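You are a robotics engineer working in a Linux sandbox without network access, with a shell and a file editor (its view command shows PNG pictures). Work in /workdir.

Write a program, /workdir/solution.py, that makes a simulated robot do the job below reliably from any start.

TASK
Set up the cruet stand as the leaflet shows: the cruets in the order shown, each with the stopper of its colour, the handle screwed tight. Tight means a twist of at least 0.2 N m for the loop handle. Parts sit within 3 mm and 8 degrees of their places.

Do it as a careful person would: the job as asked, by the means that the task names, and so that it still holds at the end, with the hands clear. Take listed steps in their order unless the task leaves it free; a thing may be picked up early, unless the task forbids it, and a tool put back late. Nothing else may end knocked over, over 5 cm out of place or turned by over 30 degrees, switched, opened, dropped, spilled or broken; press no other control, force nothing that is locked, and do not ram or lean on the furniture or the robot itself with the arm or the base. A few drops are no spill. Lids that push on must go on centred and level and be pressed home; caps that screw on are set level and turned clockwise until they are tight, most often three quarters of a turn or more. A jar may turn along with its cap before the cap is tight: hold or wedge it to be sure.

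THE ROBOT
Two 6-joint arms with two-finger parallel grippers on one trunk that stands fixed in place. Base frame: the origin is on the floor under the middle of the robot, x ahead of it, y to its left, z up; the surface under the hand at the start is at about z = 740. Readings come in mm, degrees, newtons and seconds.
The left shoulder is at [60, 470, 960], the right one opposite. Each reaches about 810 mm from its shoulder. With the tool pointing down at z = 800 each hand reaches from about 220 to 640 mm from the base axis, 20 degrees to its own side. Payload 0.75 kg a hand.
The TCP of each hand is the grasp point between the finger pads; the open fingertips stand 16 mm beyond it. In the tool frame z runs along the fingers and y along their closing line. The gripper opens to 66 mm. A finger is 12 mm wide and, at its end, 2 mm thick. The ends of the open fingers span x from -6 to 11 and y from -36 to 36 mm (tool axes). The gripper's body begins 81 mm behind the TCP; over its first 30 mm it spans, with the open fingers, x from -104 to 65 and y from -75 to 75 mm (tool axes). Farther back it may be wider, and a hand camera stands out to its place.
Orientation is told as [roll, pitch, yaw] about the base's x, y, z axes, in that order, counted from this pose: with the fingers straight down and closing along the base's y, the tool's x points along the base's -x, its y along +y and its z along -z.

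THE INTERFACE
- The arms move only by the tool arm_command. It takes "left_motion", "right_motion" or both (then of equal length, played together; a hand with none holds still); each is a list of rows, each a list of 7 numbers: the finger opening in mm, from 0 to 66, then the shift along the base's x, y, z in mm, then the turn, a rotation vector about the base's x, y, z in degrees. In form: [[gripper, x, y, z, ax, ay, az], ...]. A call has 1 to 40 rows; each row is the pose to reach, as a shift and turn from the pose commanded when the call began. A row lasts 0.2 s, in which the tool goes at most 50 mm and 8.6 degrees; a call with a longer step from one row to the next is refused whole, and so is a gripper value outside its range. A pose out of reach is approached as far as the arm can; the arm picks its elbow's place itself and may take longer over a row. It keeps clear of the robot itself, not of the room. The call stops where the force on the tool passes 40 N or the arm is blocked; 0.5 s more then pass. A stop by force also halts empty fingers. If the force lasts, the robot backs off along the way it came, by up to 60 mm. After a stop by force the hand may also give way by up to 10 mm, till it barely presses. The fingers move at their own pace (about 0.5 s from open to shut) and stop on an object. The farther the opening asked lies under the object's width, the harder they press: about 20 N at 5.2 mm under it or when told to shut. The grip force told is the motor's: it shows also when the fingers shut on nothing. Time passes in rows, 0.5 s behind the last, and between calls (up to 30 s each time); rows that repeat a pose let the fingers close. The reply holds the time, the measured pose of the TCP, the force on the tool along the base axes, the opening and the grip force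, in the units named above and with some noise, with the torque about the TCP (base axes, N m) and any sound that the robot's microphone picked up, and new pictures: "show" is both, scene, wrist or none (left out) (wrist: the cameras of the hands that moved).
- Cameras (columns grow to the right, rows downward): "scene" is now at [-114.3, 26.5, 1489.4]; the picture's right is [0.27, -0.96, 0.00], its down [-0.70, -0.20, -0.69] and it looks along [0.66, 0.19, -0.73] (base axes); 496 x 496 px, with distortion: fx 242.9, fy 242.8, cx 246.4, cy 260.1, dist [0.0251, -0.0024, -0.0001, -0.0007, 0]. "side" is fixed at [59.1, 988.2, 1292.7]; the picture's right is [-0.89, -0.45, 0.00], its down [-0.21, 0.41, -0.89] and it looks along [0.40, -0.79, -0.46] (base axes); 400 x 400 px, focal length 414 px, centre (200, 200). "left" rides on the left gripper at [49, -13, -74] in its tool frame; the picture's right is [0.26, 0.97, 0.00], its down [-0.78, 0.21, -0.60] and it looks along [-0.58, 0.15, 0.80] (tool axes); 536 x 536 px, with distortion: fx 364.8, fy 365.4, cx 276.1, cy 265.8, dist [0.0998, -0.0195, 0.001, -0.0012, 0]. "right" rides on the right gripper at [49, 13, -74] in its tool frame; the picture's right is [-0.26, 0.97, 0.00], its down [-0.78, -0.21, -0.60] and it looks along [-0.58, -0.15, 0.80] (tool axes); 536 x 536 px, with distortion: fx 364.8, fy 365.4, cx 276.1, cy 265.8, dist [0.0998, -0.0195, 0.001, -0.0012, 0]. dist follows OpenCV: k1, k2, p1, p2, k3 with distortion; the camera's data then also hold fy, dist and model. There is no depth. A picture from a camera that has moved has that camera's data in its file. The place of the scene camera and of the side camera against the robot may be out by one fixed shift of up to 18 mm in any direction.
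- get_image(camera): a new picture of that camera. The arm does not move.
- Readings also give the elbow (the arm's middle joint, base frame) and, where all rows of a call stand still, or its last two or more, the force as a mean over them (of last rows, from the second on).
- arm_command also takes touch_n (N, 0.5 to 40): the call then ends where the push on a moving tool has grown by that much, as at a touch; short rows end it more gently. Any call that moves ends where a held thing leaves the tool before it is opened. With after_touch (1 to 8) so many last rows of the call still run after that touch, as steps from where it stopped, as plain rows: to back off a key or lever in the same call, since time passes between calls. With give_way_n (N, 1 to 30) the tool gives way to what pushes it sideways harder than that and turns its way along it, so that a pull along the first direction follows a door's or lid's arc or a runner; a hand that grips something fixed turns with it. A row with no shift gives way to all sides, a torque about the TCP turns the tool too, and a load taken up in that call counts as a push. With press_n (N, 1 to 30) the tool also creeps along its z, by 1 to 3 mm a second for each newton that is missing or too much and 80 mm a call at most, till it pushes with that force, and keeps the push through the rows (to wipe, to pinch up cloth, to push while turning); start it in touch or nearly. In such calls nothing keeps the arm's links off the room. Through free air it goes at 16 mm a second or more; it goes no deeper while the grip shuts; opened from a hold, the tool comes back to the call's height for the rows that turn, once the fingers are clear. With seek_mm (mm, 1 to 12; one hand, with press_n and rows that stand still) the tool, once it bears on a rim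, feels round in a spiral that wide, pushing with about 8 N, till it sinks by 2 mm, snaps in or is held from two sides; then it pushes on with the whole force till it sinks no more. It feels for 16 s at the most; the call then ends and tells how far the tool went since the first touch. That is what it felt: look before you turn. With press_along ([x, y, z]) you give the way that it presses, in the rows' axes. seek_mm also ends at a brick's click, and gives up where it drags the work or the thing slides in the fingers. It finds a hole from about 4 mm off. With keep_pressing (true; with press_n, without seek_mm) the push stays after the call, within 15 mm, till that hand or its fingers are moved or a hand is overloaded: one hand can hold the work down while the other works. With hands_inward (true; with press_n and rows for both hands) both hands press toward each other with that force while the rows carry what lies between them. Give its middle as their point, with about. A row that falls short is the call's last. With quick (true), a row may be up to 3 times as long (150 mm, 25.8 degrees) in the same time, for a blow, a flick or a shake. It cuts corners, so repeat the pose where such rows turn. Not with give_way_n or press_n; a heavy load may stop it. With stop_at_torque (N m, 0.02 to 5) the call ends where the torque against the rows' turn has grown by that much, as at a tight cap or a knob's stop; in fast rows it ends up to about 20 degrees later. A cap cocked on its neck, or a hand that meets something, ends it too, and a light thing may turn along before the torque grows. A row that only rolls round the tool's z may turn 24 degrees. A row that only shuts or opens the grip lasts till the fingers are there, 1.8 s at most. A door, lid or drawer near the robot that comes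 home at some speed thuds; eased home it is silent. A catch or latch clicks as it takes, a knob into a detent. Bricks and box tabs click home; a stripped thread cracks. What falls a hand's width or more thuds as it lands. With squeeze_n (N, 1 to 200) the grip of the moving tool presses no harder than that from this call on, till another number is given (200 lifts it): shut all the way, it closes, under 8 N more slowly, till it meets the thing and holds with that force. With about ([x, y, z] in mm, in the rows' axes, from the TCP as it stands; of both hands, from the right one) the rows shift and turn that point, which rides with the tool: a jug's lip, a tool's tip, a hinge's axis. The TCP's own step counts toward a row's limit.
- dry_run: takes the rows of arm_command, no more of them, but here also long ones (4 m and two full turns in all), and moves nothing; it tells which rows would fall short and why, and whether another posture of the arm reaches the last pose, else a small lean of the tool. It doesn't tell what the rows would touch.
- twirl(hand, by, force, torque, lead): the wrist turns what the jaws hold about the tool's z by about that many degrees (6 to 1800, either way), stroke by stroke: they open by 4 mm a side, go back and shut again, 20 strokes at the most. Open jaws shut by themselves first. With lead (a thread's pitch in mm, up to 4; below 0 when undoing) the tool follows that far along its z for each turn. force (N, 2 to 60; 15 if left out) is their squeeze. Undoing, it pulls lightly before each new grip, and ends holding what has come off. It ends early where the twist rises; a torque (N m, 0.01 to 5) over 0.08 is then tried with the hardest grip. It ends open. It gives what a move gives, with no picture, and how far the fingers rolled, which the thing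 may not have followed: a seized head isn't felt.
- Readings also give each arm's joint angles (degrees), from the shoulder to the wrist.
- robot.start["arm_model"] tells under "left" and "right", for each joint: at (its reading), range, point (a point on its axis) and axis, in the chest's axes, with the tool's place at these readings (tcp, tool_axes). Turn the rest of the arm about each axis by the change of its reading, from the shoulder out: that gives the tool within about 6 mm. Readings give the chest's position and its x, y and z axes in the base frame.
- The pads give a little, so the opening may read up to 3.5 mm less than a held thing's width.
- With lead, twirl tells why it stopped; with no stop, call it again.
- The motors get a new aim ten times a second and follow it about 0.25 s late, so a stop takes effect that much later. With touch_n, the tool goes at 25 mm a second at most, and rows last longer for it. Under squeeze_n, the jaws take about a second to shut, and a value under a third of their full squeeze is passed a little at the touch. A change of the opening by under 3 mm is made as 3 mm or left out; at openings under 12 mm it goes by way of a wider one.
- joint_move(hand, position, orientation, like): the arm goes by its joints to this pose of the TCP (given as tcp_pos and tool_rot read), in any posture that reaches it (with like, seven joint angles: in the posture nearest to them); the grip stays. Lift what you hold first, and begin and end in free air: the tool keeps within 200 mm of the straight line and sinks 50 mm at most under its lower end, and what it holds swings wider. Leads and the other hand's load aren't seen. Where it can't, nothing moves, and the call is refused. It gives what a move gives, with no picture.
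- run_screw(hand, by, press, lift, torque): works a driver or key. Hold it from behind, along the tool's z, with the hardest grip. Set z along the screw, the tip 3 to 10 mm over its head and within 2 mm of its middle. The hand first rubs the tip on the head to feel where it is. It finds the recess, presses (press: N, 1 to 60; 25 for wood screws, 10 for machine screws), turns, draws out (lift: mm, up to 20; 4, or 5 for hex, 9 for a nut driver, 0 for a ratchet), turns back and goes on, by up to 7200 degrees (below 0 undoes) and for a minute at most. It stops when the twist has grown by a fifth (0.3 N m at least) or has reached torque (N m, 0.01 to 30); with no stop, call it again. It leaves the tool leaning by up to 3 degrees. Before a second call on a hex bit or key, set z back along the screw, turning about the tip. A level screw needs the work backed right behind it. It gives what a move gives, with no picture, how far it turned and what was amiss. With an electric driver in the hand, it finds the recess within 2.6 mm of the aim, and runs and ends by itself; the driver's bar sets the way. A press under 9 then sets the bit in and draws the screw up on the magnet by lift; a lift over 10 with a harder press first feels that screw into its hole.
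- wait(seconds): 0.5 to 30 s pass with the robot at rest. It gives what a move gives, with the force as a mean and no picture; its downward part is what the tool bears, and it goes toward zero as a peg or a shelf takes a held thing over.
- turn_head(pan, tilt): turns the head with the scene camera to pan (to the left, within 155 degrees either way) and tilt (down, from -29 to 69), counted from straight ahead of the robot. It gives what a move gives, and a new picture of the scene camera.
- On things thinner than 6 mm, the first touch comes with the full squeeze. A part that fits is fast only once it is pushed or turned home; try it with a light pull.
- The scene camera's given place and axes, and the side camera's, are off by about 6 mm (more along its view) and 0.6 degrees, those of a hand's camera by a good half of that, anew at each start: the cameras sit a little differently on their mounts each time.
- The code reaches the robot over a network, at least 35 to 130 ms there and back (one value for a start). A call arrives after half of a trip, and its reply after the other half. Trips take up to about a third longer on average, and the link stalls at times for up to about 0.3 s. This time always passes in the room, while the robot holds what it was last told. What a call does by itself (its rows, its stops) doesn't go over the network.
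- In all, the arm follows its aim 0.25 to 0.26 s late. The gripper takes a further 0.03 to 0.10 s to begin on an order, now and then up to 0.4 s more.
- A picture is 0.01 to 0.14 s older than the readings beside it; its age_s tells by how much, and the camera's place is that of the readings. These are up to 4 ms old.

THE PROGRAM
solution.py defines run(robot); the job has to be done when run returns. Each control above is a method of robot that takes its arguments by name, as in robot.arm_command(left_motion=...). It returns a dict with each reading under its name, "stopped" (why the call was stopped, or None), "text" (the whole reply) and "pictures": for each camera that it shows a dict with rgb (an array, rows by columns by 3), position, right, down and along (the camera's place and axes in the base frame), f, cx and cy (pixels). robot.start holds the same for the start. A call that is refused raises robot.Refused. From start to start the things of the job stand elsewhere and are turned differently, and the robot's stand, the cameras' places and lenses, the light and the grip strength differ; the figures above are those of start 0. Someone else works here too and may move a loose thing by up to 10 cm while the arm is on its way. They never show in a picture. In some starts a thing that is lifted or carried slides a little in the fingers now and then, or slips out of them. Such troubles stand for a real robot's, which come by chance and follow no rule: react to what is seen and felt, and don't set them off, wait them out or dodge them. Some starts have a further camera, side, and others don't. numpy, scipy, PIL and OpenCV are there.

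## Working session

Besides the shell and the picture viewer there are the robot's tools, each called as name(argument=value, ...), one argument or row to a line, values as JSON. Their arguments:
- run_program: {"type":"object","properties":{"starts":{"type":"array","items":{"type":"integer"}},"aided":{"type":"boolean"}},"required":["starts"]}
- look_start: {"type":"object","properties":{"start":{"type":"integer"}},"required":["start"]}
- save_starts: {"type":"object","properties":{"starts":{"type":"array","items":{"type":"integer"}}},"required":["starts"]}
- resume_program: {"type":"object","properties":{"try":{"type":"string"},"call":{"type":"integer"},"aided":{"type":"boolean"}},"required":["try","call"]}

Start 0 reads:
clock: 0.0
left_tcp_pos: [309.7, 172.5, 1053.6]
left_tool_rot: [0.5, 0.4, -0.1]
left_force: [0.8, -0.2, -0.4]
left_moment: [0.03, 0.01, -0.01]
left_gripper_width: 66.0
left_finger_force: 0.0
left_joint angles: [50.0, 6.0, 0.0, 83.8, 0.0, 90.9, 49.9]
left_elbow: [118.1, 401.0, 1252.0]
right_tcp_pos: [331.7, -121.8, 1035.3]
right_tool_rot: [-0.4, 0.5, 0.0]
right_force: [0.4, -0.2, -0.1]
right_moment: [-0.05, 0.0, -0.04]
right_gripper_width: 66.0
right_finger_force: 0.0
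right_joint angles: [51.9, 16.8, 0.0, 72.2, 0.2, 91.6, 51.9]
right_elbow: [149.1, -357.0, 1229.8]
chest position: [-0.1, -0.1, 960.0]
chest axes: [[1.0, -0.0004, 0.0], [0.0004, 1.0, 0.0], [0.0, 0.0, 1.0]]
head pan, tilt: [15.9, 46.6]
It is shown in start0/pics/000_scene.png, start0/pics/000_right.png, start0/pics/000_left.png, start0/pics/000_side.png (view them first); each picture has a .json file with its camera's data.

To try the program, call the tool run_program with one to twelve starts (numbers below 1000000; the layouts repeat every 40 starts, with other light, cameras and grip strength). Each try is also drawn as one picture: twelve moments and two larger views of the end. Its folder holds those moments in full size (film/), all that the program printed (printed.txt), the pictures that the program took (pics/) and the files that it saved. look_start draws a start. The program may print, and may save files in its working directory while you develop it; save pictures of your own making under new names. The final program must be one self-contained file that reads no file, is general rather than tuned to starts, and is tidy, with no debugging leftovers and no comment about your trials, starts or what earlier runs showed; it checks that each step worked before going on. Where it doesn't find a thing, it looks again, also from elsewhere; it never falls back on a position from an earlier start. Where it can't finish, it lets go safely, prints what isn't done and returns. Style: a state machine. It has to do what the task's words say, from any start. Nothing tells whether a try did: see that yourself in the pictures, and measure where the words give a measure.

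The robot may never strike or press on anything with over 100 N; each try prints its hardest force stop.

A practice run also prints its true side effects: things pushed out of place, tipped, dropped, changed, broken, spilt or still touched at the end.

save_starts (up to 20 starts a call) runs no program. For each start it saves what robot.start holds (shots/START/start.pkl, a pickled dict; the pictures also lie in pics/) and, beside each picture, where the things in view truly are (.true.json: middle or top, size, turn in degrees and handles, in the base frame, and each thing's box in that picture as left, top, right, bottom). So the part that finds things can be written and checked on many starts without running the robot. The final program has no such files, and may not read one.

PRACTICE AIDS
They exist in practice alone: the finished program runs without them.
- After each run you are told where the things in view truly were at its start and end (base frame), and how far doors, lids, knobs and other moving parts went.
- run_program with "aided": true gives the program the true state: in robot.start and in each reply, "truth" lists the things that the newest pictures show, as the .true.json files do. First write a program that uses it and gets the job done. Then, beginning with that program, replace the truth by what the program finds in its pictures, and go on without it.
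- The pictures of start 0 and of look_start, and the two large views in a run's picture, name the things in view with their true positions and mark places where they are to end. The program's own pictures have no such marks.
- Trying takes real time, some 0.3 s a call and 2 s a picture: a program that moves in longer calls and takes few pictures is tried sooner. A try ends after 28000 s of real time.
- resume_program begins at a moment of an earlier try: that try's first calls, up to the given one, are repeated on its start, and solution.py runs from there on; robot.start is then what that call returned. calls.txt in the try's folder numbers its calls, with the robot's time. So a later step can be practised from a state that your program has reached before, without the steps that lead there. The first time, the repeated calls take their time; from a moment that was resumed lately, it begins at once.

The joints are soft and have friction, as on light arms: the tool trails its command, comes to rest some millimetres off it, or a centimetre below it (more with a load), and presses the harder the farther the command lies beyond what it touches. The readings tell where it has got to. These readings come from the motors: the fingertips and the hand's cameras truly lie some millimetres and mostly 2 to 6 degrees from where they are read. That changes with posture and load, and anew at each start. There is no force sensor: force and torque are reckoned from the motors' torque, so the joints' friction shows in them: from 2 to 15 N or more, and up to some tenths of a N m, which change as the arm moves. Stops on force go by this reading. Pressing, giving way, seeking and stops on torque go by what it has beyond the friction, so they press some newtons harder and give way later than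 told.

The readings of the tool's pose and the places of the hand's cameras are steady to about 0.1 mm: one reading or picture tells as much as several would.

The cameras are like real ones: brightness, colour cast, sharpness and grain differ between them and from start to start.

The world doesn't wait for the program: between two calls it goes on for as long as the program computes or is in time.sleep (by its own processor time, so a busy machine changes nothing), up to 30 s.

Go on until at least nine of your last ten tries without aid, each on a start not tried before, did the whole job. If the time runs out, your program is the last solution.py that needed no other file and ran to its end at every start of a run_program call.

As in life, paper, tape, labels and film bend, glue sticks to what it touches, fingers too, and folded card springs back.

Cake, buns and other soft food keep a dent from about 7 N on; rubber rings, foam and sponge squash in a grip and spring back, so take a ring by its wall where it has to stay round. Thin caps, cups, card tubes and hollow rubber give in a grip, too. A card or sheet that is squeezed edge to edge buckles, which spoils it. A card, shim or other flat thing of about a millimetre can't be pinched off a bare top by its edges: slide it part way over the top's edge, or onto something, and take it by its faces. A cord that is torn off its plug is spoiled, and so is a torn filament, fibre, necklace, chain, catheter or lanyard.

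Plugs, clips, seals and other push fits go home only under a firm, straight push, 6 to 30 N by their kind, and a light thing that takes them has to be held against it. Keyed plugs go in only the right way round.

```bash
cd /workdir; ls -laR . | head -50; cat start0/pics/*.json; nproc; free -g; python3 -V
```

```text
.:
total 16
drwxr-xr-x  4 agent agent 4096 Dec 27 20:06 .
drwxr-xr-x 22 root  root  4096 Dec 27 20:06 ..
drwxr-xr-x  2 agent agent 4096 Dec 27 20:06 pics
drwxr-xr-x  3 agent agent 4096 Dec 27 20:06 start0

./pics:
total 8
drwxr-xr-x 2 agent agent 4096 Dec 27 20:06 .
drwxr-xr-x 4 agent agent 4096 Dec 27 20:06 ..

./start0:
total 12
drwxr-xr-x 3 agent agent 4096 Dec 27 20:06 .
drwxr-xr-x 4 agent agent 4096 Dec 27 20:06 ..
drwxr-xr-x 2 agent agent 4096 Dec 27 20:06 pics

./start0/pics:
total 1560
drwxr-xr-x 2 agent agent   4096 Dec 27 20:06 .
drwxr-xr-x 3 agent agent   4096 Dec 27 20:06 ..
-rw-r--r-- 1 agent agent    274 Jan  1  1970 000_left.json
-rw-r--r-- 1 agent agent 381316 Jan  1  1970 000_left.png
-rw-r--r-- 1 agent agent    277 Jan  1  1970 000_right.json
-rw-r--r-- 1 agent agent 454261 Jan  1  1970 000_right.png
-rw-r--r-- 1 agent agent    275 Jan  1  1970 000_scene.json
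-rw-r--r-- 1 agent agent 422434 Jan  1  1970 000_scene.png
-rw-r--r-- 1 agent agent    195 Jan  1  1970 000_side.json
-rw-r--r-- 1 agent agent 305699 Jan  1  1970 000_side.png
{"position": [261.2, 158.5, 1128.3], "right": [-0.2526, 0.9675, 0.0101], "down": [0.7807, 0.1977, 0.5928], "along": [0.5715, 0.1576, -0.8053], "f": 364.8, "cx": 276.1, "cy": 265.8, "fy": 365.4, "dist": [0.0998, -0.0195, 0.001, -0.0012, 0], "model": "radial", "age_s": 0.026}{"position": [282.2, -107.9, 1109.8], "right": [0.2568, 0.9665, -0.0095], "down": [0.7808, -0.2016, 0.5914], "along": [0.5697, -0.1593, -0.8063], "f": 364.8, "cx": 276.1, "cy": 265.8, "fy": 365.4, "dist": [0.0998, -0.0195, 0.001, -0.0012, 0], "model": "radial", "age_s": 0.044}{"position": [-114.3, 26.5, 1489.4], "right": [0.2742, -0.9617, 0.0], "down": [-0.6988, -0.1993, -0.687], "along": [0.6607, 0.1884, -0.7266], "f": 242.9, "cx": 246.4, "cy": 260.1, "fy": 242.8, "dist": [0.0251, -0.0024, -0.0001, -0.0007, 0], "model": "radial", "age_s": 0.026}{"position": [59.1, 988.2, 1292.7], "right": [-0.8913, -0.4535, 0.0], "down": [-0.2091, 0.4109, -0.8874], "along": [0.4024, -0.7909, -0.461], "f": 413.8, "cx": 200.0, "cy": 200.0, "age_s": 0.031}2
               total        used        free      shared  buff/cache   available
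Mem:               3           0           3           0           0           3
Swap:              0           0           0
Python 3.13.15
```

View /workdir/start0/pics/000_scene.png

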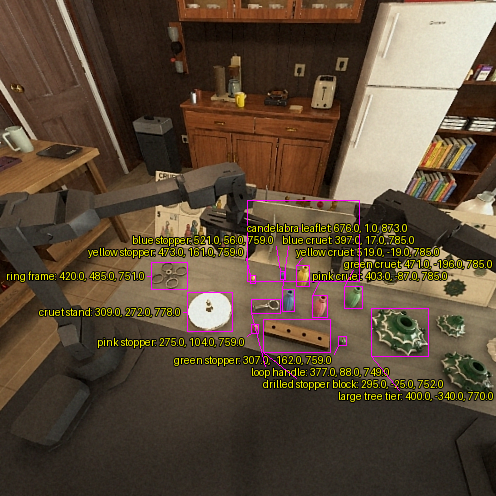

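View /workdir/start0/pics/000_right.png

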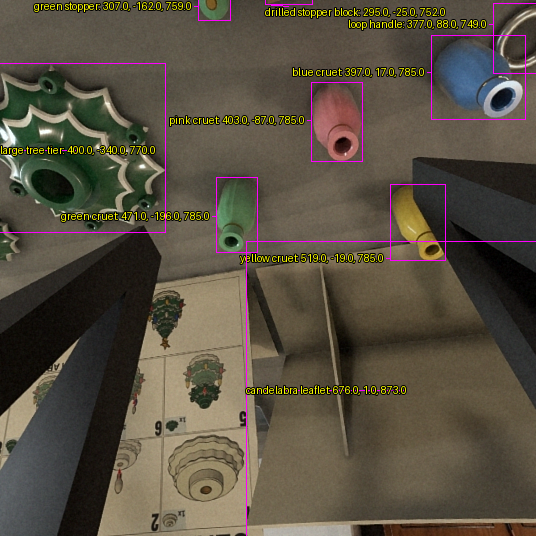

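View /workdir/start0/pics/000_left.png

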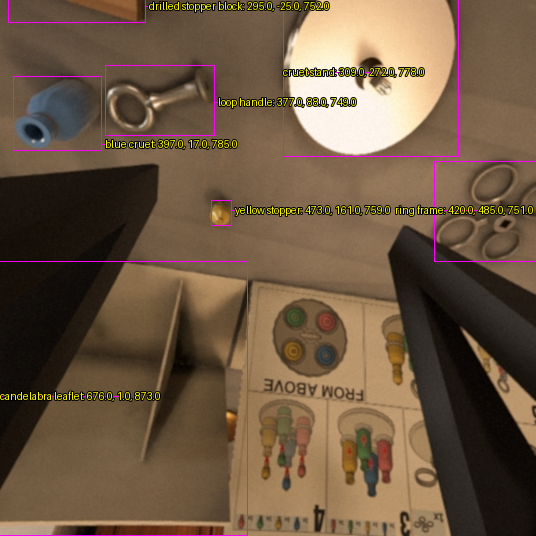

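View /workdir/start0/pics/000_side.png

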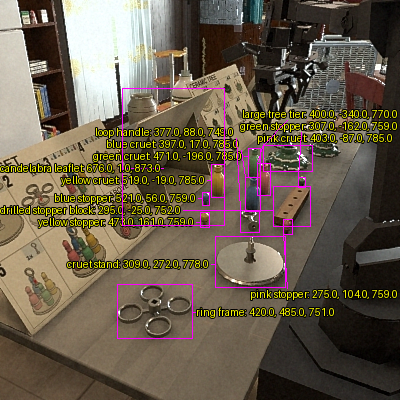

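save_starts(
  starts=[0,1,2,3,4,5,6,7,8,9,10,11,12,13,14,15,16,17,18,19],
)

```text
shots/0: start.pkl, pics/000_scene.true.json, pics/000_right.true.json, pics/000_left.true.json, pics/000_side.true.json
shots/1: start.pkl, pics/000_scene.true.json, pics/000_right.true.json, pics/000_left.true.json, pics/000_side.true.json
shots/2: start.pkl, pics/000_scene.true.json, pics/000_right.true.json, pics/000_left.true.json, pics/000_side.true.json
shots/3: start.pkl, pics/000_scene.true.json, pics/000_right.true.json, pics/000_left.true.json, pics/000_side.true.json
shots/4: start.pkl, pics/000_scene.true.json, pics/000_right.true.json, pics/000_left.true.json, pics/000_side.true.json
shots/5: start.pkl, pics/000_scene.true.json, pics/000_right.true.json, pics/000_left.true.json, pics/000_side.true.json
shots/6: start.pkl, pics/000_scene.true.json, pics/000_right.true.json, pics/000_left.true.json, pics/000_side.true.json
shots/7: start.pkl, pics/000_scene.true.json, pics/000_right.true.json, pics/000_left.true.json, pics/000_side.true.json
shots/8: start.pkl, pics/000_scene.true.json, pics/000_right.true.json, pics/000_left.true.json, pics/000_side.true.json
shots/9: start.pkl, pics/000_scene.true.json, pics/000_right.true.json, pics/000_left.true.json, pics/000_side.true.json
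shots/10: start.pkl, pics/000_scene.true.json, pics/000_right.true.json, pics/000_left.true.json, pics/000_side.true.json
shots/11: start.pkl, pics/000_scene.true.json, pics/000_right.true.json, pics/000_left.true.json, pics/000_side.true.json
shots/12: start.pkl, pics/000_scene.true.json, pics/000_right.true.json, pics/000_left.true.json, pics/000_side.true.json
shots/13: start.pkl, pics/000_scene.true.json, pics/000_right.true.json, pics/000_left.true.json, pics/000_side.true.json
shots/14: start.pkl, pics/000_scene.true.json, pics/000_right.true.json, pics/000_left.true.json, pics/000_side.true.json
shots/15: start.pkl, pics/000_scene.true.json, pics/000_right.true.json, pics/000_left.true.json, pics/000_side.true.json
shots/16: start.pkl, pics/000_scene.true.json, pics/000_right.true.json, pics/000_left.true.json, pics/000_side.true.json
shots/17: start.pkl, pics/000_scene.true.json, pics/000_right.true.json, pics/000_left.true.json, pics/000_side.true.json
shots/18: start.pkl, pics/000_scene.true.json, pics/000_right.true.json, pics/000_left.true.json, pics/000_side.true.json
shots/19: start.pkl, pics/000_scene.true.json, pics/000_right.true.json, pics/000_left.true.json, pics/000_side.true.json
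```

```bash
cd /workdir; ls -R shots/0; cat shots/0/pics/000_scene.true.json; echo; python3 -c "
import pickle
d=pickle.load(open('shots/0/start.pkl','rb'))
for k,v in d.items():
    if k!='pictures': print(k,':',v)
for k,v in d['pictures'].items():
    print(k,{a:(b if a!='rgb' else b.shape) for a,b in v.items()})
"; pip list 2>/dev/null
```

```text
shots/0:
pics
start.pkl

shots/0/pics:
000_left.json
000_left.png
000_left.true.json
000_right.json
000_right.png
000_right.true.json
000_scene.json
000_scene.png
000_scene.true.json
000_side.json
000_side.png
000_side.true.json
{"time_s": 0.0, "things": [{"name": "cruet stand", "centre": [309.0, 272.0, 778.0], "size": [150.0, 150.0, 77.0], "yaw": 158.0, "tilt": 0, "foot_top_z": [740.0, 817.0], "box": [187, 292, 232, 331]}, {"name": "ring frame", "centre": [420.0, 485.0, 751.0], "size": [115.0, 113.0, 22.0], "yaw": 85.0, "tilt": 0, "foot_top_z": [740.0, 762.0], "box": [151, 262, 187, 289]}, {"name": "pink cruet", "centre": [403.0, -87.0, 785.0], "size": [38.0, 38.0, 90.0], "yaw": 58.0, "tilt": 0, "foot_top_z": [740.0, 830.0], "box": [312, 295, 327, 317]}, {"name": "pink stopper", "centre": [275.0, 104.0, 759.0], "size": [21.0, 21.0, 38.0], "yaw": -178.0, "tilt": 0, "foot_top_z": [740.0, 778.0], "box": [251, 324, 258, 333]}, {"name": "green cruet", "centre": [471.0, -196.0, 785.0], "size": [38.0, 38.0, 90.0], "yaw": 62.0, "tilt": 0, "foot_top_z": [740.0, 830.0], "box": [344, 286, 362, 308]}, {"name": "green stopper", "centre": [307.0, -162.0, 759.0], "size": [21.0, 21.0, 38.0], "yaw": 56.0, "tilt": 0, "foot_top_z": [740.0, 778.0], "box": [338, 336, 346, 345]}, {"name": "yellow cruet", "centre": [519.0, -19.0, 785.0], "size": [38.0, 38.0, 90.0], "yaw": -21.0, "tilt": 0, "foot_top_z": [740.0, 830.0], "box": [296, 265, 309, 286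]}, {"name": "yellow stopper", "centre": [473.0, 161.0, 759.0], "size": [21.0, 21.0, 38.0], "yaw": -74.0, "tilt": 0, "foot_top_z": [740.0, 778.0], "box": [250, 275, 255, 283]}, {"name": "blue cruet", "centre": [397.0, 17.0, 785.0], "size": [38.0, 38.0, 90.0], "yaw": -131.0, "tilt": 0, "foot_top_z": [740.0, 830.0], "box": [282, 289, 294, 311]}, {"name": "blue stopper", "centre": [521.0, 56.0, 759.0], "size": [21.0, 21.0, 38.0], "yaw": 54.0, "tilt": 0, "foot_top_z": [740.0, 778.0], "box": [280, 271, 285, 279]}, {"name": "loop handle", "centre": [377.0, 88.0, 749.0], "size": [47.0, 28.0, 101.0], "yaw": 31.0, "tilt": 96, "foot_top_z": [730.0, 768.0], "box": [251, 299, 280, 313]}, {"name": "drilled stopper block", "centre": [295.0, -25.0, 752.0], "size": [200.0, 45.0, 24.0], "yaw": -90.0, "tilt": 0, "foot_top_z": [740.0, 764.0], "box": [263, 319, 330, 352]}, {"name": "large tree tier", "centre": [400.0, -340.0, 770.0], "size": [161.0, 158.0, 61.0], "yaw": -79.0, "tilt": 0, "foot_top_z": [740.0, 801.0], "box": [371, 308, 428, 356]}, {"name": "candelabra leaflet", "centre": [676.0, 1.0, 873.0], "size": [420.0, 193.0, 265.0], "yaw": 90.0, "tilt": 0, "foot_top_z": [740.0, 1005.0], "box": [247, 200, 359, 281]}]}
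stopped : None
text : clock: 0.0
left_tcp_pos: [309.7, 172.5, 1053.6]
left_tool_rot: [0.5, 0.4, -0.1]
left_force: [0.8, -0.2, -0.4]
left_moment: [0.03, 0.01, -0.01]
left_gripper_width: 66.0
left_finger_force: 0.0
left_joint angles: [50.0, 6.0, 0.0, 83.8, 0.0, 90.9, 49.9]
left_elbow: [118.1, 401.0, 1252.0]
right_tcp_pos: [331.7, -121.8, 1035.3]
right_tool_rot: [-0.4, 0.5, 0.0]
right_force: [0.4, -0.2, -0.1]
right_moment: [-0.05, 0.0, -0.04]
right_gripper_width: 66.0
right_finger_force: 0.0
right_joint angles: [51.9, 16.8, 0.0, 72.2, 0.2, 91.6, 51.9]
right_elbow: [149.1, -357.0, 1229.8]
chest position: [-0.1, -0.1, 960.0]
chest axes: [[1.0, -0.0004, 0.0], [0.0004, 1.0, 0.0], [0.0, 0.0, 1.0]]
head pan, tilt: [15.9, 46.6]
clock : 0.0
left_tcp_pos : [309.7, 172.5, 1053.6]
left_tool_rot : [0.5, 0.4, -0.1]
left_force : [0.8, -0.2, -0.4]
left_moment : [0.03, 0.01, -0.01]
left_gripper_width : 66.0
left_finger_force : 0.0
left_joint angles : [50.0, 6.0, 0.0, 83.8, 0.0, 90.9, 49.9]
left_elbow : [118.1, 401.0, 1252.0]
right_tcp_pos : [331.7, -121.8, 1035.3]
right_tool_rot : [-0.4, 0.5, 0.0]
right_force : [0.4, -0.2, -0.1]
right_moment : [-0.05, 0.0, -0.04]
right_gripper_width : 66.0
right_finger_force : 0.0
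right_joint angles : [51.9, 16.8, 0.0, 72.2, 0.2, 91.6, 51.9]
right_elbow : [149.1, -357.0, 1229.8]
chest position : [-0.1, -0.1, 960.0]
chest axes : [[1.0, -0.0004, 0.0], [0.0004, 1.0, 0.0], [0.0, 0.0, 1.0]]
head pan, tilt : [15.9, 46.6]
arm_model : {'left': {'at': [50.01, 6.01, 0.0, 83.76, 0.02, 90.91, 49.87], 'range': [[-175.0, 175.0], [-104.0, 70.0], [0.0, 0.0], [2.0, 178.0], [-175.0, 175.0], [-105.0, 126.0], [-175.0, 175.0]], 'point': [[60.0, 470.0, -48.0], [60.0, 470.0, 0.0], [60.0, 470.0, 0.0], [118.2, 400.6, 292.1], [246.8, 247.3, 292.9], [311.0, 170.7, 293.3], [310.2, 171.6, 188.6]], 'axis': [[0.0, 0.0, -1.0], [0.7662, 0.6426, 0.0], [0.0, 0.0, 0.0], [0.7662, 0.6426, 0.0], [-0.6426, 0.7662, -0.0039], [0.7662, 0.6426, -0.0004], [0.0079, -0.0089, 0.9999]], 'slides': [False, False, False, False, False, False, False], 'tcp': [309.5, 172.5, 93.6], 'tool_axes': [[-1.0, 0.0017, 0.0071], [0.0018, 1.0, 0.0089], [-0.0071, 0.0089, -0.9999]]}, 'right': {'at': [51.95, 16.85, 0.0, 72.18, 0.18, 91.63, 51.88], 'range': [[-175.0, 175.0], [-104.0, 70.0], [0.0, 0.0], [2.0, 178.0], [-175.0, 175.0], [-105.0, 126.0], [-175.0, 175.0]], 'point': [[60.0, -470.0, -48.1], [60.0, -470.0, 0.0], [60.0, -470.0, 0.0], [148.7, -356.7, 269.9], [272.0, -199.2, 273.3], [333.6, -120.4, 275.0], [332.6, -121.2, 170.2]], 'axis': [[0.0, 0.0, 1.0], [-0.7875, 0.6164, 0.0], [0.0, 0.0, 0.0], [-0.7875, 0.6164, 0.0], [0.6163, 0.7874, 0.0169], [-0.7875, 0.6163, 0.0032], [-0.0096, -0.007, -0.9999]], 'slides': [False, False, False, False, False, False, False], 'tcp': [331.8, -121.8, 75.2], 'tool_axes': [[-1.0, -0.0005, 0.0088], [-0.0005, 1.0, -0.007], [-0.0088, -0.007, -0.9999]]}}
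scene {'position': array([-114.3,   26.5, 1489.4]), 'right': array([ 0.2742, -0.9617,  0.    ]), 'down': array([-0.6988, -0.1993, -0.687 ]), 'along': array([ 0.6607,  0.1884, -0.7266]), 'f': 242.9, 'cx': 246.4, 'cy': 260.1, 'fy': 242.8, 'dist': array([ 0.0251, -0.0024, -0.0001, -0.0007,  0.    ]), 'model': 'radial', 'age_s': 0.026, 'rgb': (496, 496, 3)}
right {'position': array([ 282.2, -107.9, 1109.8]), 'right': array([ 0.2568,  0.9665, -0.0095]), 'down': array([ 0.7808, -0.2016,  0.5914]), 'along': array([ 0.5697, -0.1593, -0.8063]), 'f': 364.8, 'cx': 276.1, 'cy': 265.8, 'fy': 365.4, 'dist': array([ 0.0998, -0.0195,  0.001 , -0.0012,  0.    ]), 'model': 'radial', 'age_s': 0.044, 'rgb': (536, 536, 3)}
left {'position': array([ 261.2,  158.5, 1128.3]), 'right': array([-0.2526,  0.9675,  0.0101]), 'down': array([0.7807, 0.1977, 0.5928]), 'along': array([ 0.5715,  0.1576, -0.8053]), 'f': 364.8, 'cx': 276.1, 'cy': 265.8, 'fy': 365.4, 'dist': array([ 0.0998, -0.0195,  0.001 , -0.0012,  0.    ]), 'model': 'radial', 'age_s': 0.026, 'rgb': (536, 536, 3)}
side {'position': array([  59.1,  988.2, 1292.7]), 'right': array([-0.8913, -0.4535,  0.    ]), 'down': array([-0.2091,  0.4109, -0.8874]), 'along': array([ 0.4024, -0.7909, -0.461 ]), 'f': 413.8, 'cx': 200.0, 'cy': 200.0, 'age_s': 0.031, 'rgb': (400, 400, 3)}
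```

save_starts(
  starts=[20,21,22,23,24,25,26,27,28,29,30,31,32,33,34,35,36,37,38,39],
)

```text
shots/20: start.pkl, pics/000_scene.true.json, pics/000_right.true.json, pics/000_left.true.json, pics/000_side.true.json
shots/21: start.pkl, pics/000_scene.true.json, pics/000_right.true.json, pics/000_left.true.json, pics/000_side.true.json
shots/22: start.pkl, pics/000_scene.true.json, pics/000_right.true.json, pics/000_left.true.json, pics/000_side.true.json
shots/23: start.pkl, pics/000_scene.true.json, pics/000_right.true.json, pics/000_left.true.json, pics/000_side.true.json
shots/24: start.pkl, pics/000_scene.true.json, pics/000_right.true.json, pics/000_left.true.json, pics/000_side.true.json
shots/25: start.pkl, pics/000_scene.true.json, pics/000_right.true.json, pics/000_left.true.json, pics/000_side.true.json
shots/26: start.pkl, pics/000_scene.true.json, pics/000_right.true.json, pics/000_left.true.json, pics/000_side.true.json
shots/27: start.pkl, pics/000_scene.true.json, pics/000_right.true.json, pics/000_left.true.json, pics/000_side.true.json
shots/28: start.pkl, pics/000_scene.true.json, pics/000_right.true.json, pics/000_left.true.json, pics/000_side.true.json
shots/29: start.pkl, pics/000_scene.true.json, pics/000_right.true.json, pics/000_left.true.json, pics/000_side.true.json
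shots/30: start.pkl, pics/000_scene.true.json, pics/000_right.true.json, pics/000_left.true.json, pics/000_side.true.json
shots/31: start.pkl, pics/000_scene.true.json, pics/000_right.true.json, pics/000_left.true.json, pics/000_side.true.json
shots/32: start.pkl, pics/000_scene.true.json, pics/000_right.true.json, pics/000_left.true.json, pics/000_side.true.json
shots/33: start.pkl, pics/000_scene.true.json, pics/000_right.true.json, pics/000_left.true.json, pics/000_side.true.json
shots/34: start.pkl, pics/000_scene.true.json, pics/000_right.true.json, pics/000_left.true.json, pics/000_side.true.json
shots/35: start.pkl, pics/000_scene.true.json, pics/000_right.true.json, pics/000_left.true.json, pics/000_side.true.json
shots/36: start.pkl, pics/000_scene.true.json, pics/000_right.true.json, pics/000_left.true.json, pics/000_side.true.json
shots/37: start.pkl, pics/000_scene.true.json, pics/000_right.true.json, pics/000_left.true.json, pics/000_side.true.json
shots/38: start.pkl, pics/000_scene.true.json, pics/000_right.true.json, pics/000_left.true.json, pics/000_side.true.json
shots/39: start.pkl, pics/000_scene.true.json, pics/000_right.true.json, pics/000_left.true.json, pics/000_side.true.json
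```

```bash
cd /workdir; mkdir -p v; python3 -c "
import cv2,numpy as np
ims=[cv2.resize(cv2.imread(f'shots/0/pics/000_{c}.png'),(1000,1000),interpolation=cv2.INTER_CUBIC) for c in ['scene','side']]
cv2.imwrite('v/a.png',np.hstack(ims))
for k in range(2):
  ims=[cv2.imread(f'shots/{s}/pics/000_scene.png') for s in range(1+k*9,10+k*9)]
  cv2.imwrite(f'v/b{k}.png',np.vstack([np.hstack(ims[i*3:i*3+3]) for i in range(3)]))
"; python3 -c "import numpy,scipy,cv2,PIL;print(numpy.__version__,scipy.__version__,cv2.__version__,PIL.__version__)"; python3 -c "import matplotlib"; python3 -c "import torch"; python3 -c "import sklearn"; which gcc cc g++
```

```text
2.3.5 1.16.1 4.12.0 12.3.0Traceback (most recent call last):
  File "<string>", line 1, in <module>
    import matplotlib
ModuleNotFoundError: No module named 'matplotlib'
Traceback (most recent call last):
  File "<string>", line 1, in <module>
    import torch
ModuleNotFoundError: No module named 'torch'
Traceback (most recent call last):
  File "<string>", line 1, in <module>
    import sklearn
ModuleNotFoundError: No module named 'sklearn'
which: no gcc in (/usr/local/sbin:/usr/local/bin:/usr/sbin:/usr/bin:/sbin:/bin)
which: no cc in (/usr/local/sbin:/usr/local/bin:/usr/sbin:/usr/bin:/sbin:/bin)
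which: no g++ in (/usr/local/sbin:/usr/local/bin:/usr/sbin:/usr/bin:/sbin:/bin)
```

View /workdir/v/a.png

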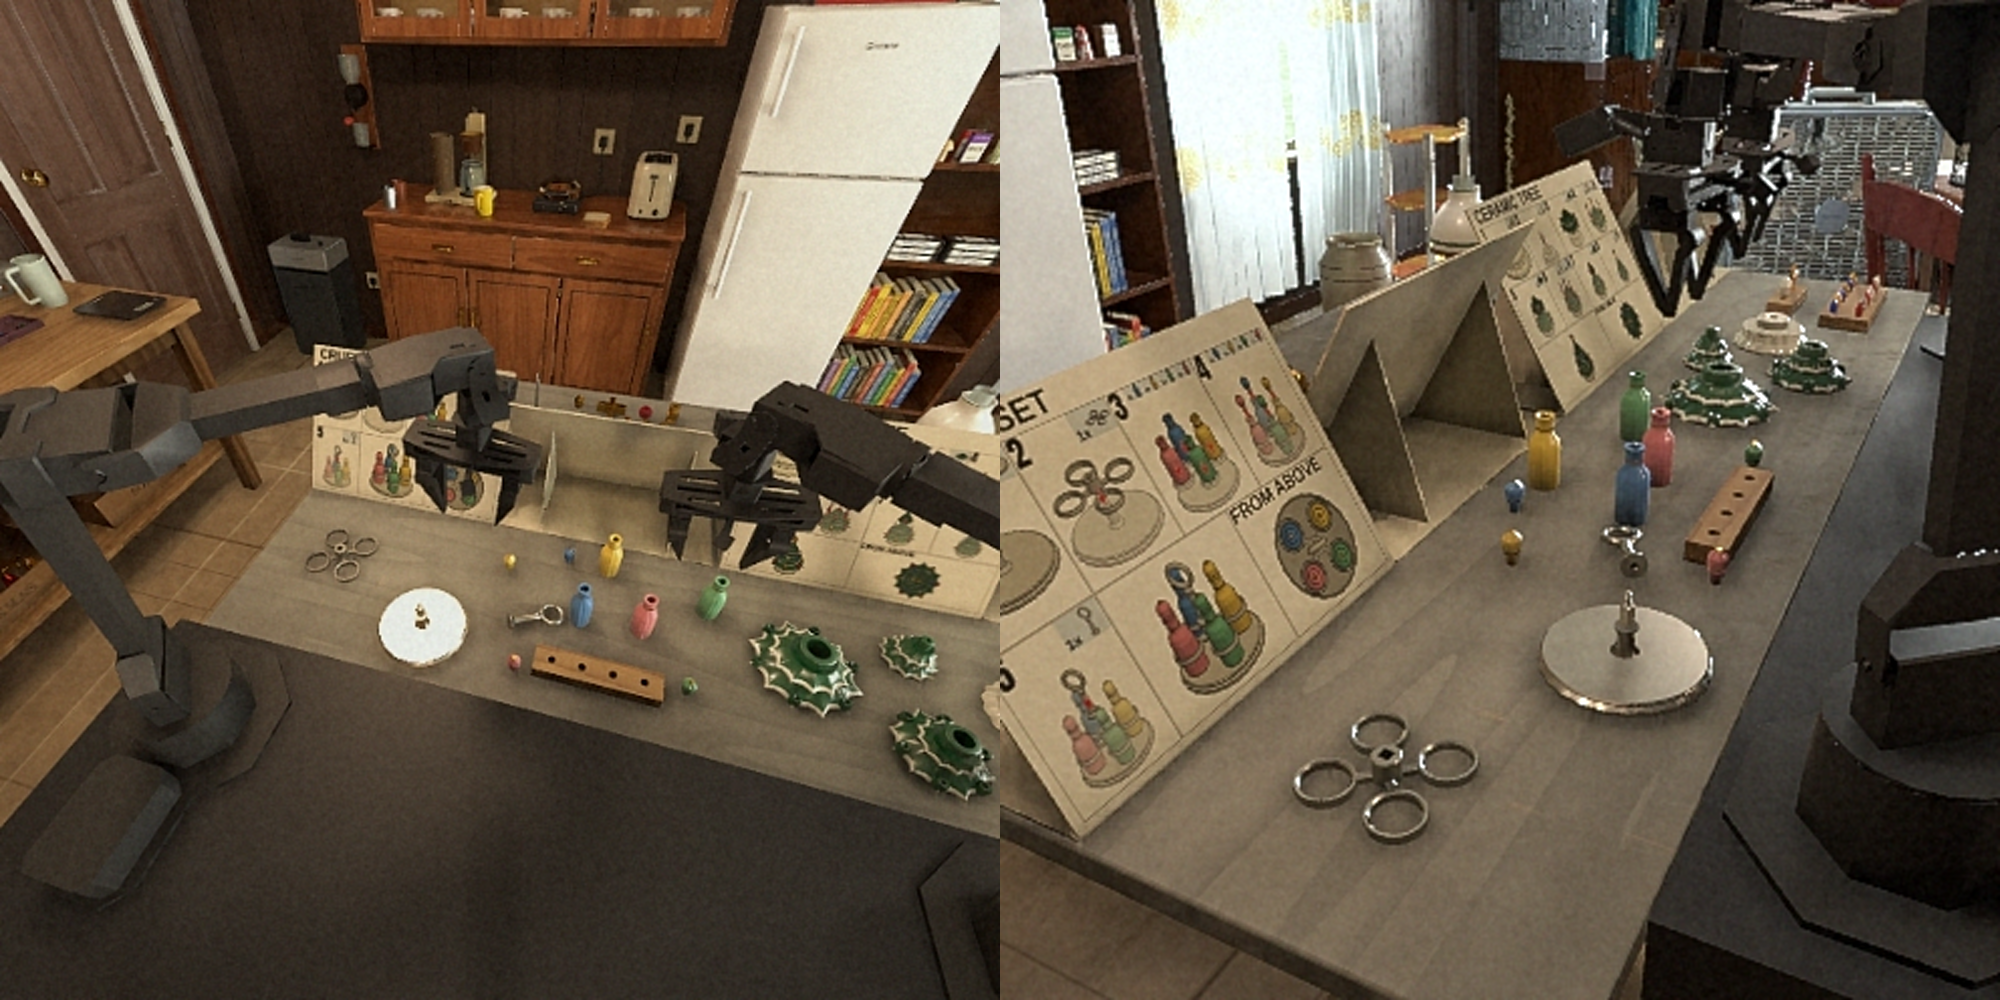

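View /workdir/v/b0.png

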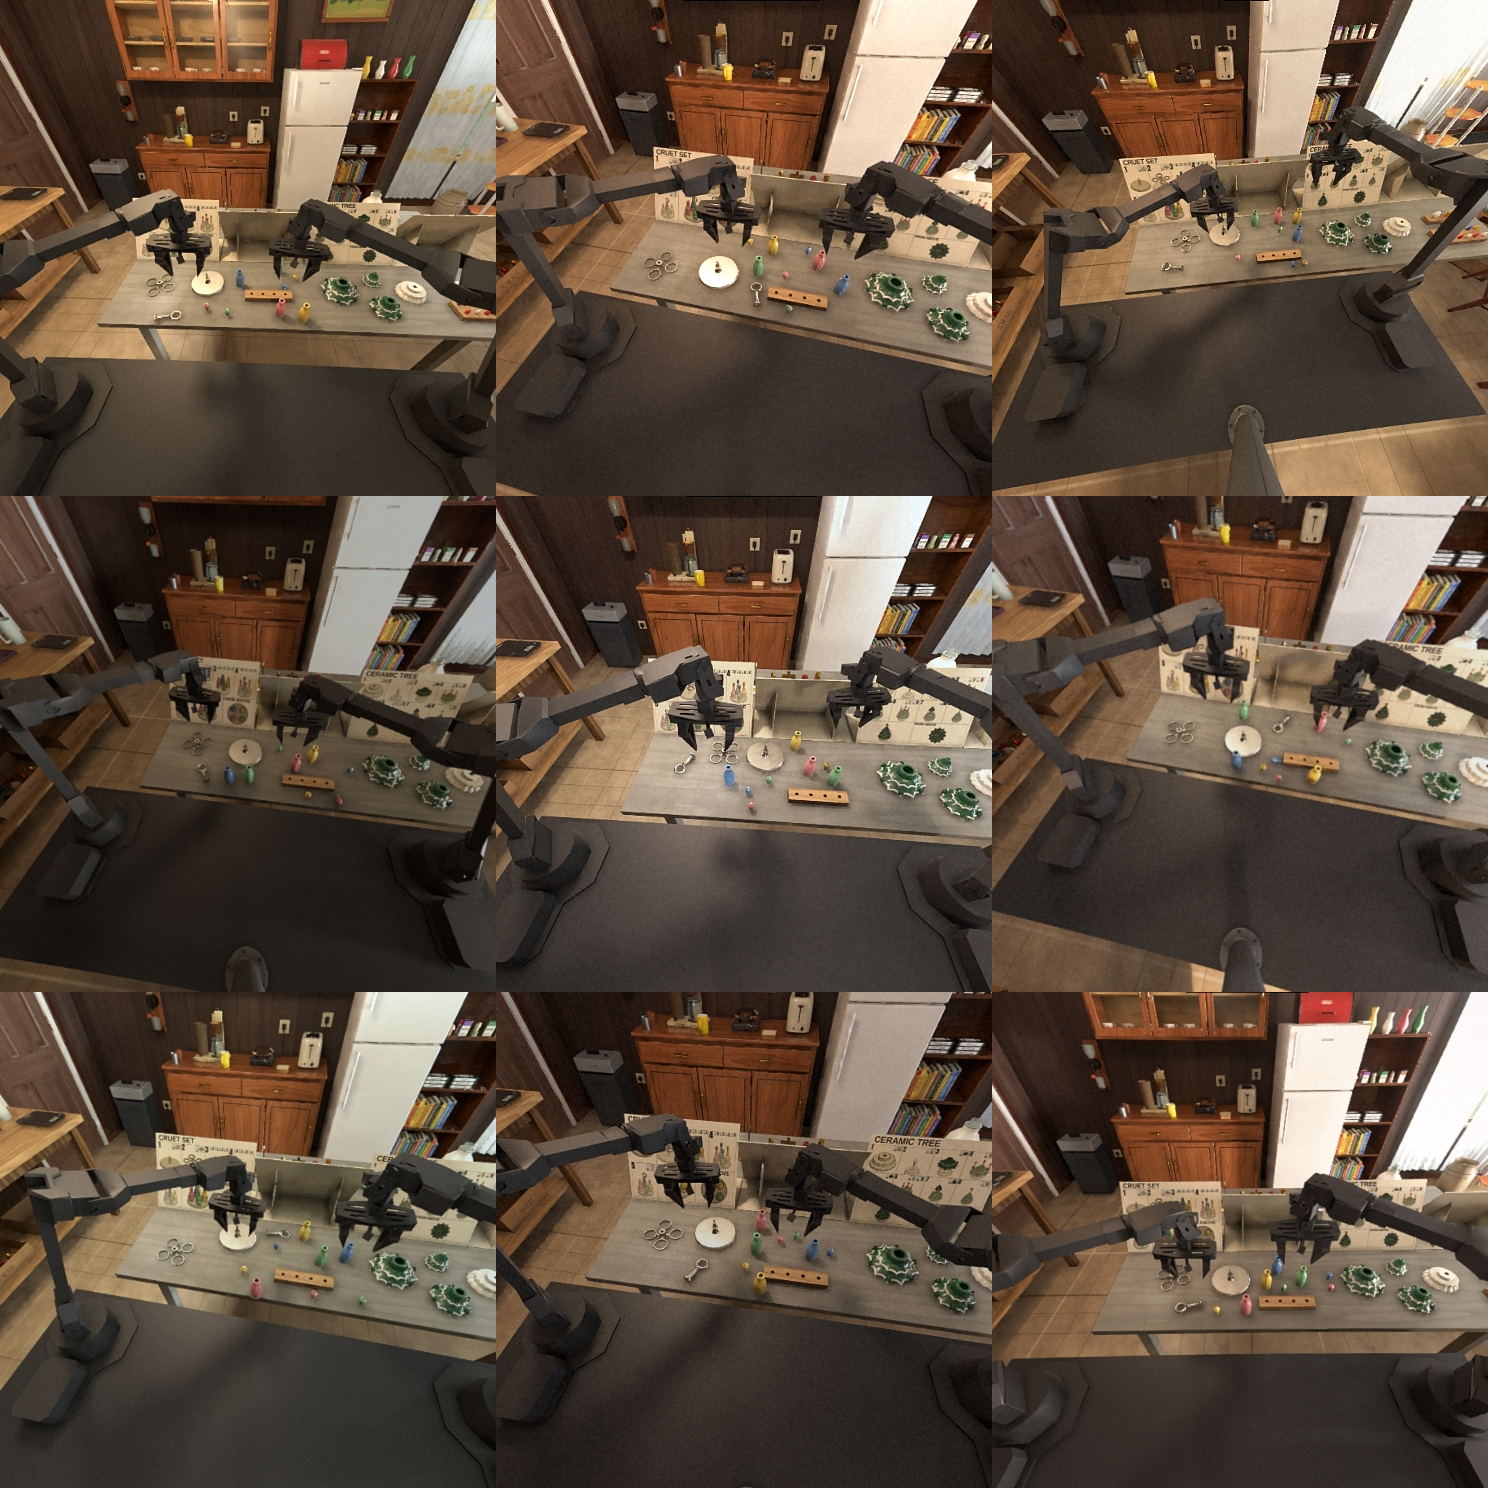

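```bash
cd /workdir; cat > tru.py <<'E'
import json,glob,pickle,numpy as np
def things(s):
    d={}
    for f in sorted(glob.glob(f'/workdir/shots/{s}/pics/*.true.json')):
        for t in json.load(open(f))['things']: d[t['name']]=t
    return d
def start(s): return pickle.load(open(f'/workdir/shots/{s}/start.pkl','rb'))
E
python3 -c "
from tru import *
for s in range(40):
    d=things(s); st=start(s)
    g=lambda n:'%d,%d'%tuple(d[n]['centre'][:2]) if n in d else '-'
    print(s,'side' in st['pictures'],'z',d['cruet stand']['foot_top_z'] if 'cruet stand' in d else None,'st',g('cruet stand'),'fr',g('ring frame'),'h',g('loop handle'),'C',[g(n) for n in d if n.endswith(' cruet')],'S',[g(n) for n in d if n.endswith('stopper')], 'blk',g('drilled stopper block'),'leaf',[ (n[:5],g(n)) for n in d if 'leaflet' in n])
import collections
c=collections.Counter()
for s in range(40):
    for n,t in things(s).items(): c[(n,tuple(t['size']),t['tilt'])]+=1
for k in sorted(c): print(k,c[k])
"
```

```text
0 True z [740.0, 817.0] st 309,272 fr 420,485 h 377,88 C ['403,-87', '471,-196', '519,-19', '397,17'] S ['275,104', '307,-162', '473,161', '521,56'] blk 295,-25 leaf [('cande', '676,1')]
1 True z [740.0, 817.0] st 568,199 fr 553,413 h 385,323 C ['415,-117', '658,-130', '398,-206', '571,53'] S ['429,179', '405,93', '608,-201', '554,-150'] blk 502,-73 leaf []
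2 True z [740.0, 817.0] st 397,223 fr 383,454 h 337,66 C ['506,-142', '432,78', '546,38', '414,-219'] S ['428,-27', '292,-51', '566,134', '567,-102'] blk 345,-75 leaf []
3 True z [740.0, 817.0] st 509,10 fr 495,201 h 345,255 C ['567,-271', '566,-150', '553,-365', '443,-334'] S ['355,-41', '498,-266', '288,-326', '289,-278'] blk 345,-225 leaf [('cande', '726,-199'), ('tree ', '723,-631')]
4 True z [740.0, 817.0] st 471,93 fr 496,320 h 339,251 C ['413,-124', '333,62', '468,-195', '319,140'] S ['286,-288', '497,-57', '282,-171', '424,-347'] blk 345,-175 leaf [('cruet', '727,281'), ('cande', '726,-149')]
5 True z [740.0, 817.0] st 523,-42 fr 532,121 h 460,270 C ['454,-206', '416,-287', '580,-164', '394,87'] S ['288,1', '400,-57', '478,-275', '350,15'] blk 345,-225 leaf [('cande', '726,-199')]
6 True z [740.0, 817.0] st 416,114 fr 408,378 h 535,-28 C ['546,-180', '550,140', '294,-159', '300,118'] S ['266,-42', '487,-291', '300,16', '349,-25'] blk 364,-152 leaf [('cande', '726,-99')]
7 True z [740.0, 817.0] st 554,195 fr 436,415 h 604,34 C ['309,80', '487,-131', '602,-68', '519,-221'] S ['336,-110', '342,-265', '389,135', '527,35'] blk 395,-75 leaf []
8 True z [740.0, 817.0] st 491,215 fr 458,402 h 328,242 C ['544,56', '434,61', '286,32', '438,-124'] S ['487,-19', '511,-73', '353,85', '456,-188'] blk 345,-75 leaf [('cruet', '724,379'), ('cande', '726,-49')]
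9 True z [740.0, 817.0] st 508,29 fr 528,262 h 388,181 C ['368,-26', '493,-244', '478,-108', '550,-156'] S ['456,-351', '457,-172', '361,75', '513,-361'] blk 395,-175 leaf []
10 True z [740.0, 817.0] st 477,71 fr 403,295 h 293,269 C ['321,65', '546,247', '341,-302', '535,-50'] S ['478,-170', '470,-40', '430,-195', '554,-157'] blk 345,-125 leaf [('cande', '726,-99')]
11 True z [740.0, 817.0] st 370,137 fr 470,363 h 523,159 C ['573,4', '535,-116', '458,-182', '449,-116'] S ['476,48', '430,-260', '356,-237', '289,-52'] blk 345,-75 leaf [('cande', '726,-49')]
12 True z [740.0, 817.0] st 496,236 fr 507,446 h 350,411 C ['320,-248', '580,-224', '472,71', '498,-65'] S ['354,198', '442,5', '292,66', '439,-199'] blk 345,-75 leaf [('cande', '726,-49')]
13 True z [740.0, 817.0] st 483,-3 fr 505,228 h 305,174 C ['482,-199', '411,-182', '431,-289', '554,-234'] S ['308,39', '351,15', '436,-383', '289,-37'] blk 345,-225 leaf [('cande', '726,-199'), ('cruet', '724,229')]
14 True z [740.0, 817.0] st 414,161 fr 529,388 h 398,405 C ['273,-7', '578,-31', '540,-218', '581,-143'] S ['518,-155', '451,-155', '503,17', '586,139'] blk 345,-75 leaf [('tree ', '724,-481')]
15 True z [740.0, 817.0] st 450,15 fr 522,288 h 373,177 C ['313,-46', '296,67', '572,-115', '517,-303'] S ['582,74', '450,-126', '290,3', '282,-337'] blk 345,-225 leaf [('cruet', '724,229')]
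16 True z [740.0, 817.0] st 499,70 fr 338,310 h 297,128 C ['579,-114', '540,258', '545,-247', '489,-167'] S ['273,-71', '343,7', '457,-230', '413,-97'] blk 345,-125 leaf []
17 True z [740.0, 817.0] st 528,46 fr 491,243 h 331,192 C ['609,-264', '356,-68', '498,-229', '604,-130'] S ['341,17', '514,-297', '557,-366', '370,112'] blk 395,-225 leaf [('cande', '776,-199')]
18 True z [740.0, 817.0] st 461,-5 fr 467,229 h 315,196 C ['461,-352', '417,-250', '375,-398', '559,-260'] S ['283,-335', '334,25', '468,-160', '552,-188'] blk 345,-225 leaf [('cruet', '724,229')]
19 True z [740.0, 817.0] st 509,243 fr 490,466 h 343,151 C ['445,-111', '508,17', '546,91', '448,-25'] S ['375,312', '396,-179', '349,-205', '345,240'] blk 345,-25 leaf [('cande', '726,1')]
20 True z [740.0, 817.0] st 425,84 fr 486,283 h 324,-80 C ['578,-238', '440,-108', '569,-95', '474,-227'] S ['386,-378', '432,-411', '297,-192', '289,7'] blk 345,-225 leaf []
21 True z [740.0, 817.0] st 487,90 fr 533,288 h 379,238 C ['482,-319', '476,-130', '623,-97', '494,-58'] S ['355,-39', '389,-286', '555,-178', '339,6'] blk 395,-175 leaf [('cruet', '774,279')]
22 True z [740.0, 817.0] st 337,134 fr 493,305 h 327,261 C ['432,-76', '481,-268', '340,-299', '500,-205'] S ['439,-171', '489,52', '513,102', '400,18'] blk 345,-125 leaf [('cande', '726,-99')]
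23 True z [740.0, 817.0] st 355,75 fr 486,342 h 310,224 C ['513,-260', '476,191', '486,-76', '518,94'] S ['419,-69', '472,-168', '547,159', '274,-144'] blk 345,-125 leaf [('cruet', '724,329')]
24 True z [740.0, 817.0] st 358,135 fr 506,293 h 339,273 C ['471,-34', '565,-67', '456,-254', '549,-164'] S ['410,19', '477,-170', '578,133', '549,-278'] blk 345,-125 leaf [('cande', '726,-99')]
25 True z [740.0, 817.0] st 484,71 fr 531,233 h 331,250 C ['464,-329', '512,-90', '323,-143', '358,-37'] S ['456,-238', '559,-362', '401,-359', '560,-248'] blk 395,-175 leaf []
26 True z [740.0, 817.0] st 501,60 fr 498,271 h 323,-68 C ['627,-107', '543,-115', '559,-253', '494,-195'] S ['612,-372', '417,-100', '371,-401', '561,-378'] blk 395,-225 leaf []
27 True z [740.0, 817.0] st 522,6 fr 500,304 h 452,153 C ['386,-66', '376,11', '557,-141', '492,-333'] S ['356,113', '452,-414', '283,-208', '344,-374'] blk 345,-225 leaf [('cruet', '724,229')]
28 True z [740.0, 817.0] st 493,135 fr 355,345 h 305,194 C ['276,-225', '346,97', '532,-28', '513,-206'] S ['444,-131', '434,-294', '376,-304', '376,22'] blk 345,-125 leaf [('cande', '726,-99')]
29 True z [740.0, 817.0] st 483,226 fr 435,435 h 304,231 C ['322,175', '524,40', '408,82', '508,-21'] S ['347,110', '293,87', '306,-201', '463,-197'] blk 345,-25 leaf [('cruet', '724,429'), ('cande', '726,1')]
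30 True z [740.0, 817.0] st 450,115 fr 512,288 h 355,273 C ['506,-11', '419,-213', '441,-137', '296,44'] S ['277,-92', '532,-229', '588,138', '339,157'] blk 345,-125 leaf [('cande', '726,-99')]
31 True z [740.0, 817.0] st 538,191 fr 544,427 h 377,172 C ['415,-232', '506,13', '569,-58', '498,-54'] S ['365,-245', '452,25', '373,60', '641,-107'] blk 395,-75 leaf []
32 True z [740.0, 817.0] st 493,93 fr 583,292 h 416,301 C ['493,-118', '459,-32', '391,-306', '590,-217'] S ['361,-20', '545,-93', '615,-34', '447,235'] blk 360,-143 leaf []
33 True z [740.0, 817.0] st 531,37 fr 563,244 h 415,246 C ['616,-310', '502,-103', '565,-139', '331,-85'] S ['615,-203', '356,63', '522,-224', '407,-19'] blk 395,-175 leaf []
34 True z [740.0, 817.0] st 492,257 fr 437,484 h 330,210 C ['616,208', '601,-138', '476,58', '336,-45'] S ['337,64', '552,146', '383,-125', '484,139'] blk 395,25 leaf []
35 True z [740.0, 817.0] st 450,115 fr 488,327 h 332,213 C ['579,-121', '288,-101', '574,5', '457,-279'] S ['428,-86', '328,58', '465,1', '296,-174'] blk 345,-125 leaf [('cande', '726,-99')]
36 True z [740.0, 817.0] st 448,88 fr 411,291 h 306,125 C ['416,-63', '554,-65', '282,-157', '465,-137'] S ['569,-1', '528,-185', '319,-271', '502,-226'] blk 345,-125 leaf []
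37 True z [740.0, 817.0] st 483,97 fr 343,351 h 340,220 C ['568,-151', '521,-73', '308,-300', '434,-168'] S ['469,-251', '533,-314', '506,262', '368,43'] blk 345,-125 leaf [('cruet', '724,329')]
38 True z [740.0, 817.0] st 507,87 fr 487,402 h 342,194 C ['552,-169', '344,20', '574,-275', '374,-282'] S ['523,-104', '287,-217', '400,-60', '342,93'] blk 345,-125 leaf []
39 True z [740.0, 817.0] st 381,67 fr 391,266 h 518,127 C ['528,-183', '503,23', '280,-129', '441,-53'] S ['284,175', '284,-243', '461,-111', '540,-31'] blk 345,-175 leaf [('cruet', '715,281')]
('blue cruet', (38.0, 38.0, 90.0), 0) 40
('blue stopper', (21.0, 21.0, 38.0), 0) 38
('blue stopper', (21.0, 21.0, 38.0), 90) 2
('candelabra leaflet', (420.0, 193.0, 265.0), 0) 18
('cruet leaflet', (420.0, 193.0, 265.0), 0) 11
('cruet stand', (150.0, 150.0, 77.0), 0) 40
('drilled stopper block', (200.0, 45.0, 24.0), 0) 40
('green cruet', (38.0, 38.0, 90.0), 0) 40
('green stopper', (21.0, 21.0, 38.0), 0) 40
('large tree tier', (161.0, 158.0, 61.0), 0) 27
('loop handle', (47.0, 28.0, 101.0), 91) 2
('loop handle', (47.0, 28.0, 101.0), 96) 36
('loop handle', (47.0, 28.0, 101.0), 97) 2
('medium tree tier', (121.0, 118.0, 58.0), 0) 2
('pink cruet', (38.0, 38.0, 90.0), 0) 40
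('pink stopper', (21.0, 21.0, 38.0), 0) 38
('pink stopper', (21.0, 21.0, 38.0), 90) 2
('pointed tree top', (78.0, 78.0, 62.0), 0) 3
('ring frame', (115.0, 113.0, 22.0), 0) 40
('tree leaflet', (420.0, 193.0, 265.0), 0) 2
('yellow cruet', (38.0, 38.0, 90.0), 0) 40
('yellow stopper', (21.0, 21.0, 38.0), 0) 40
```

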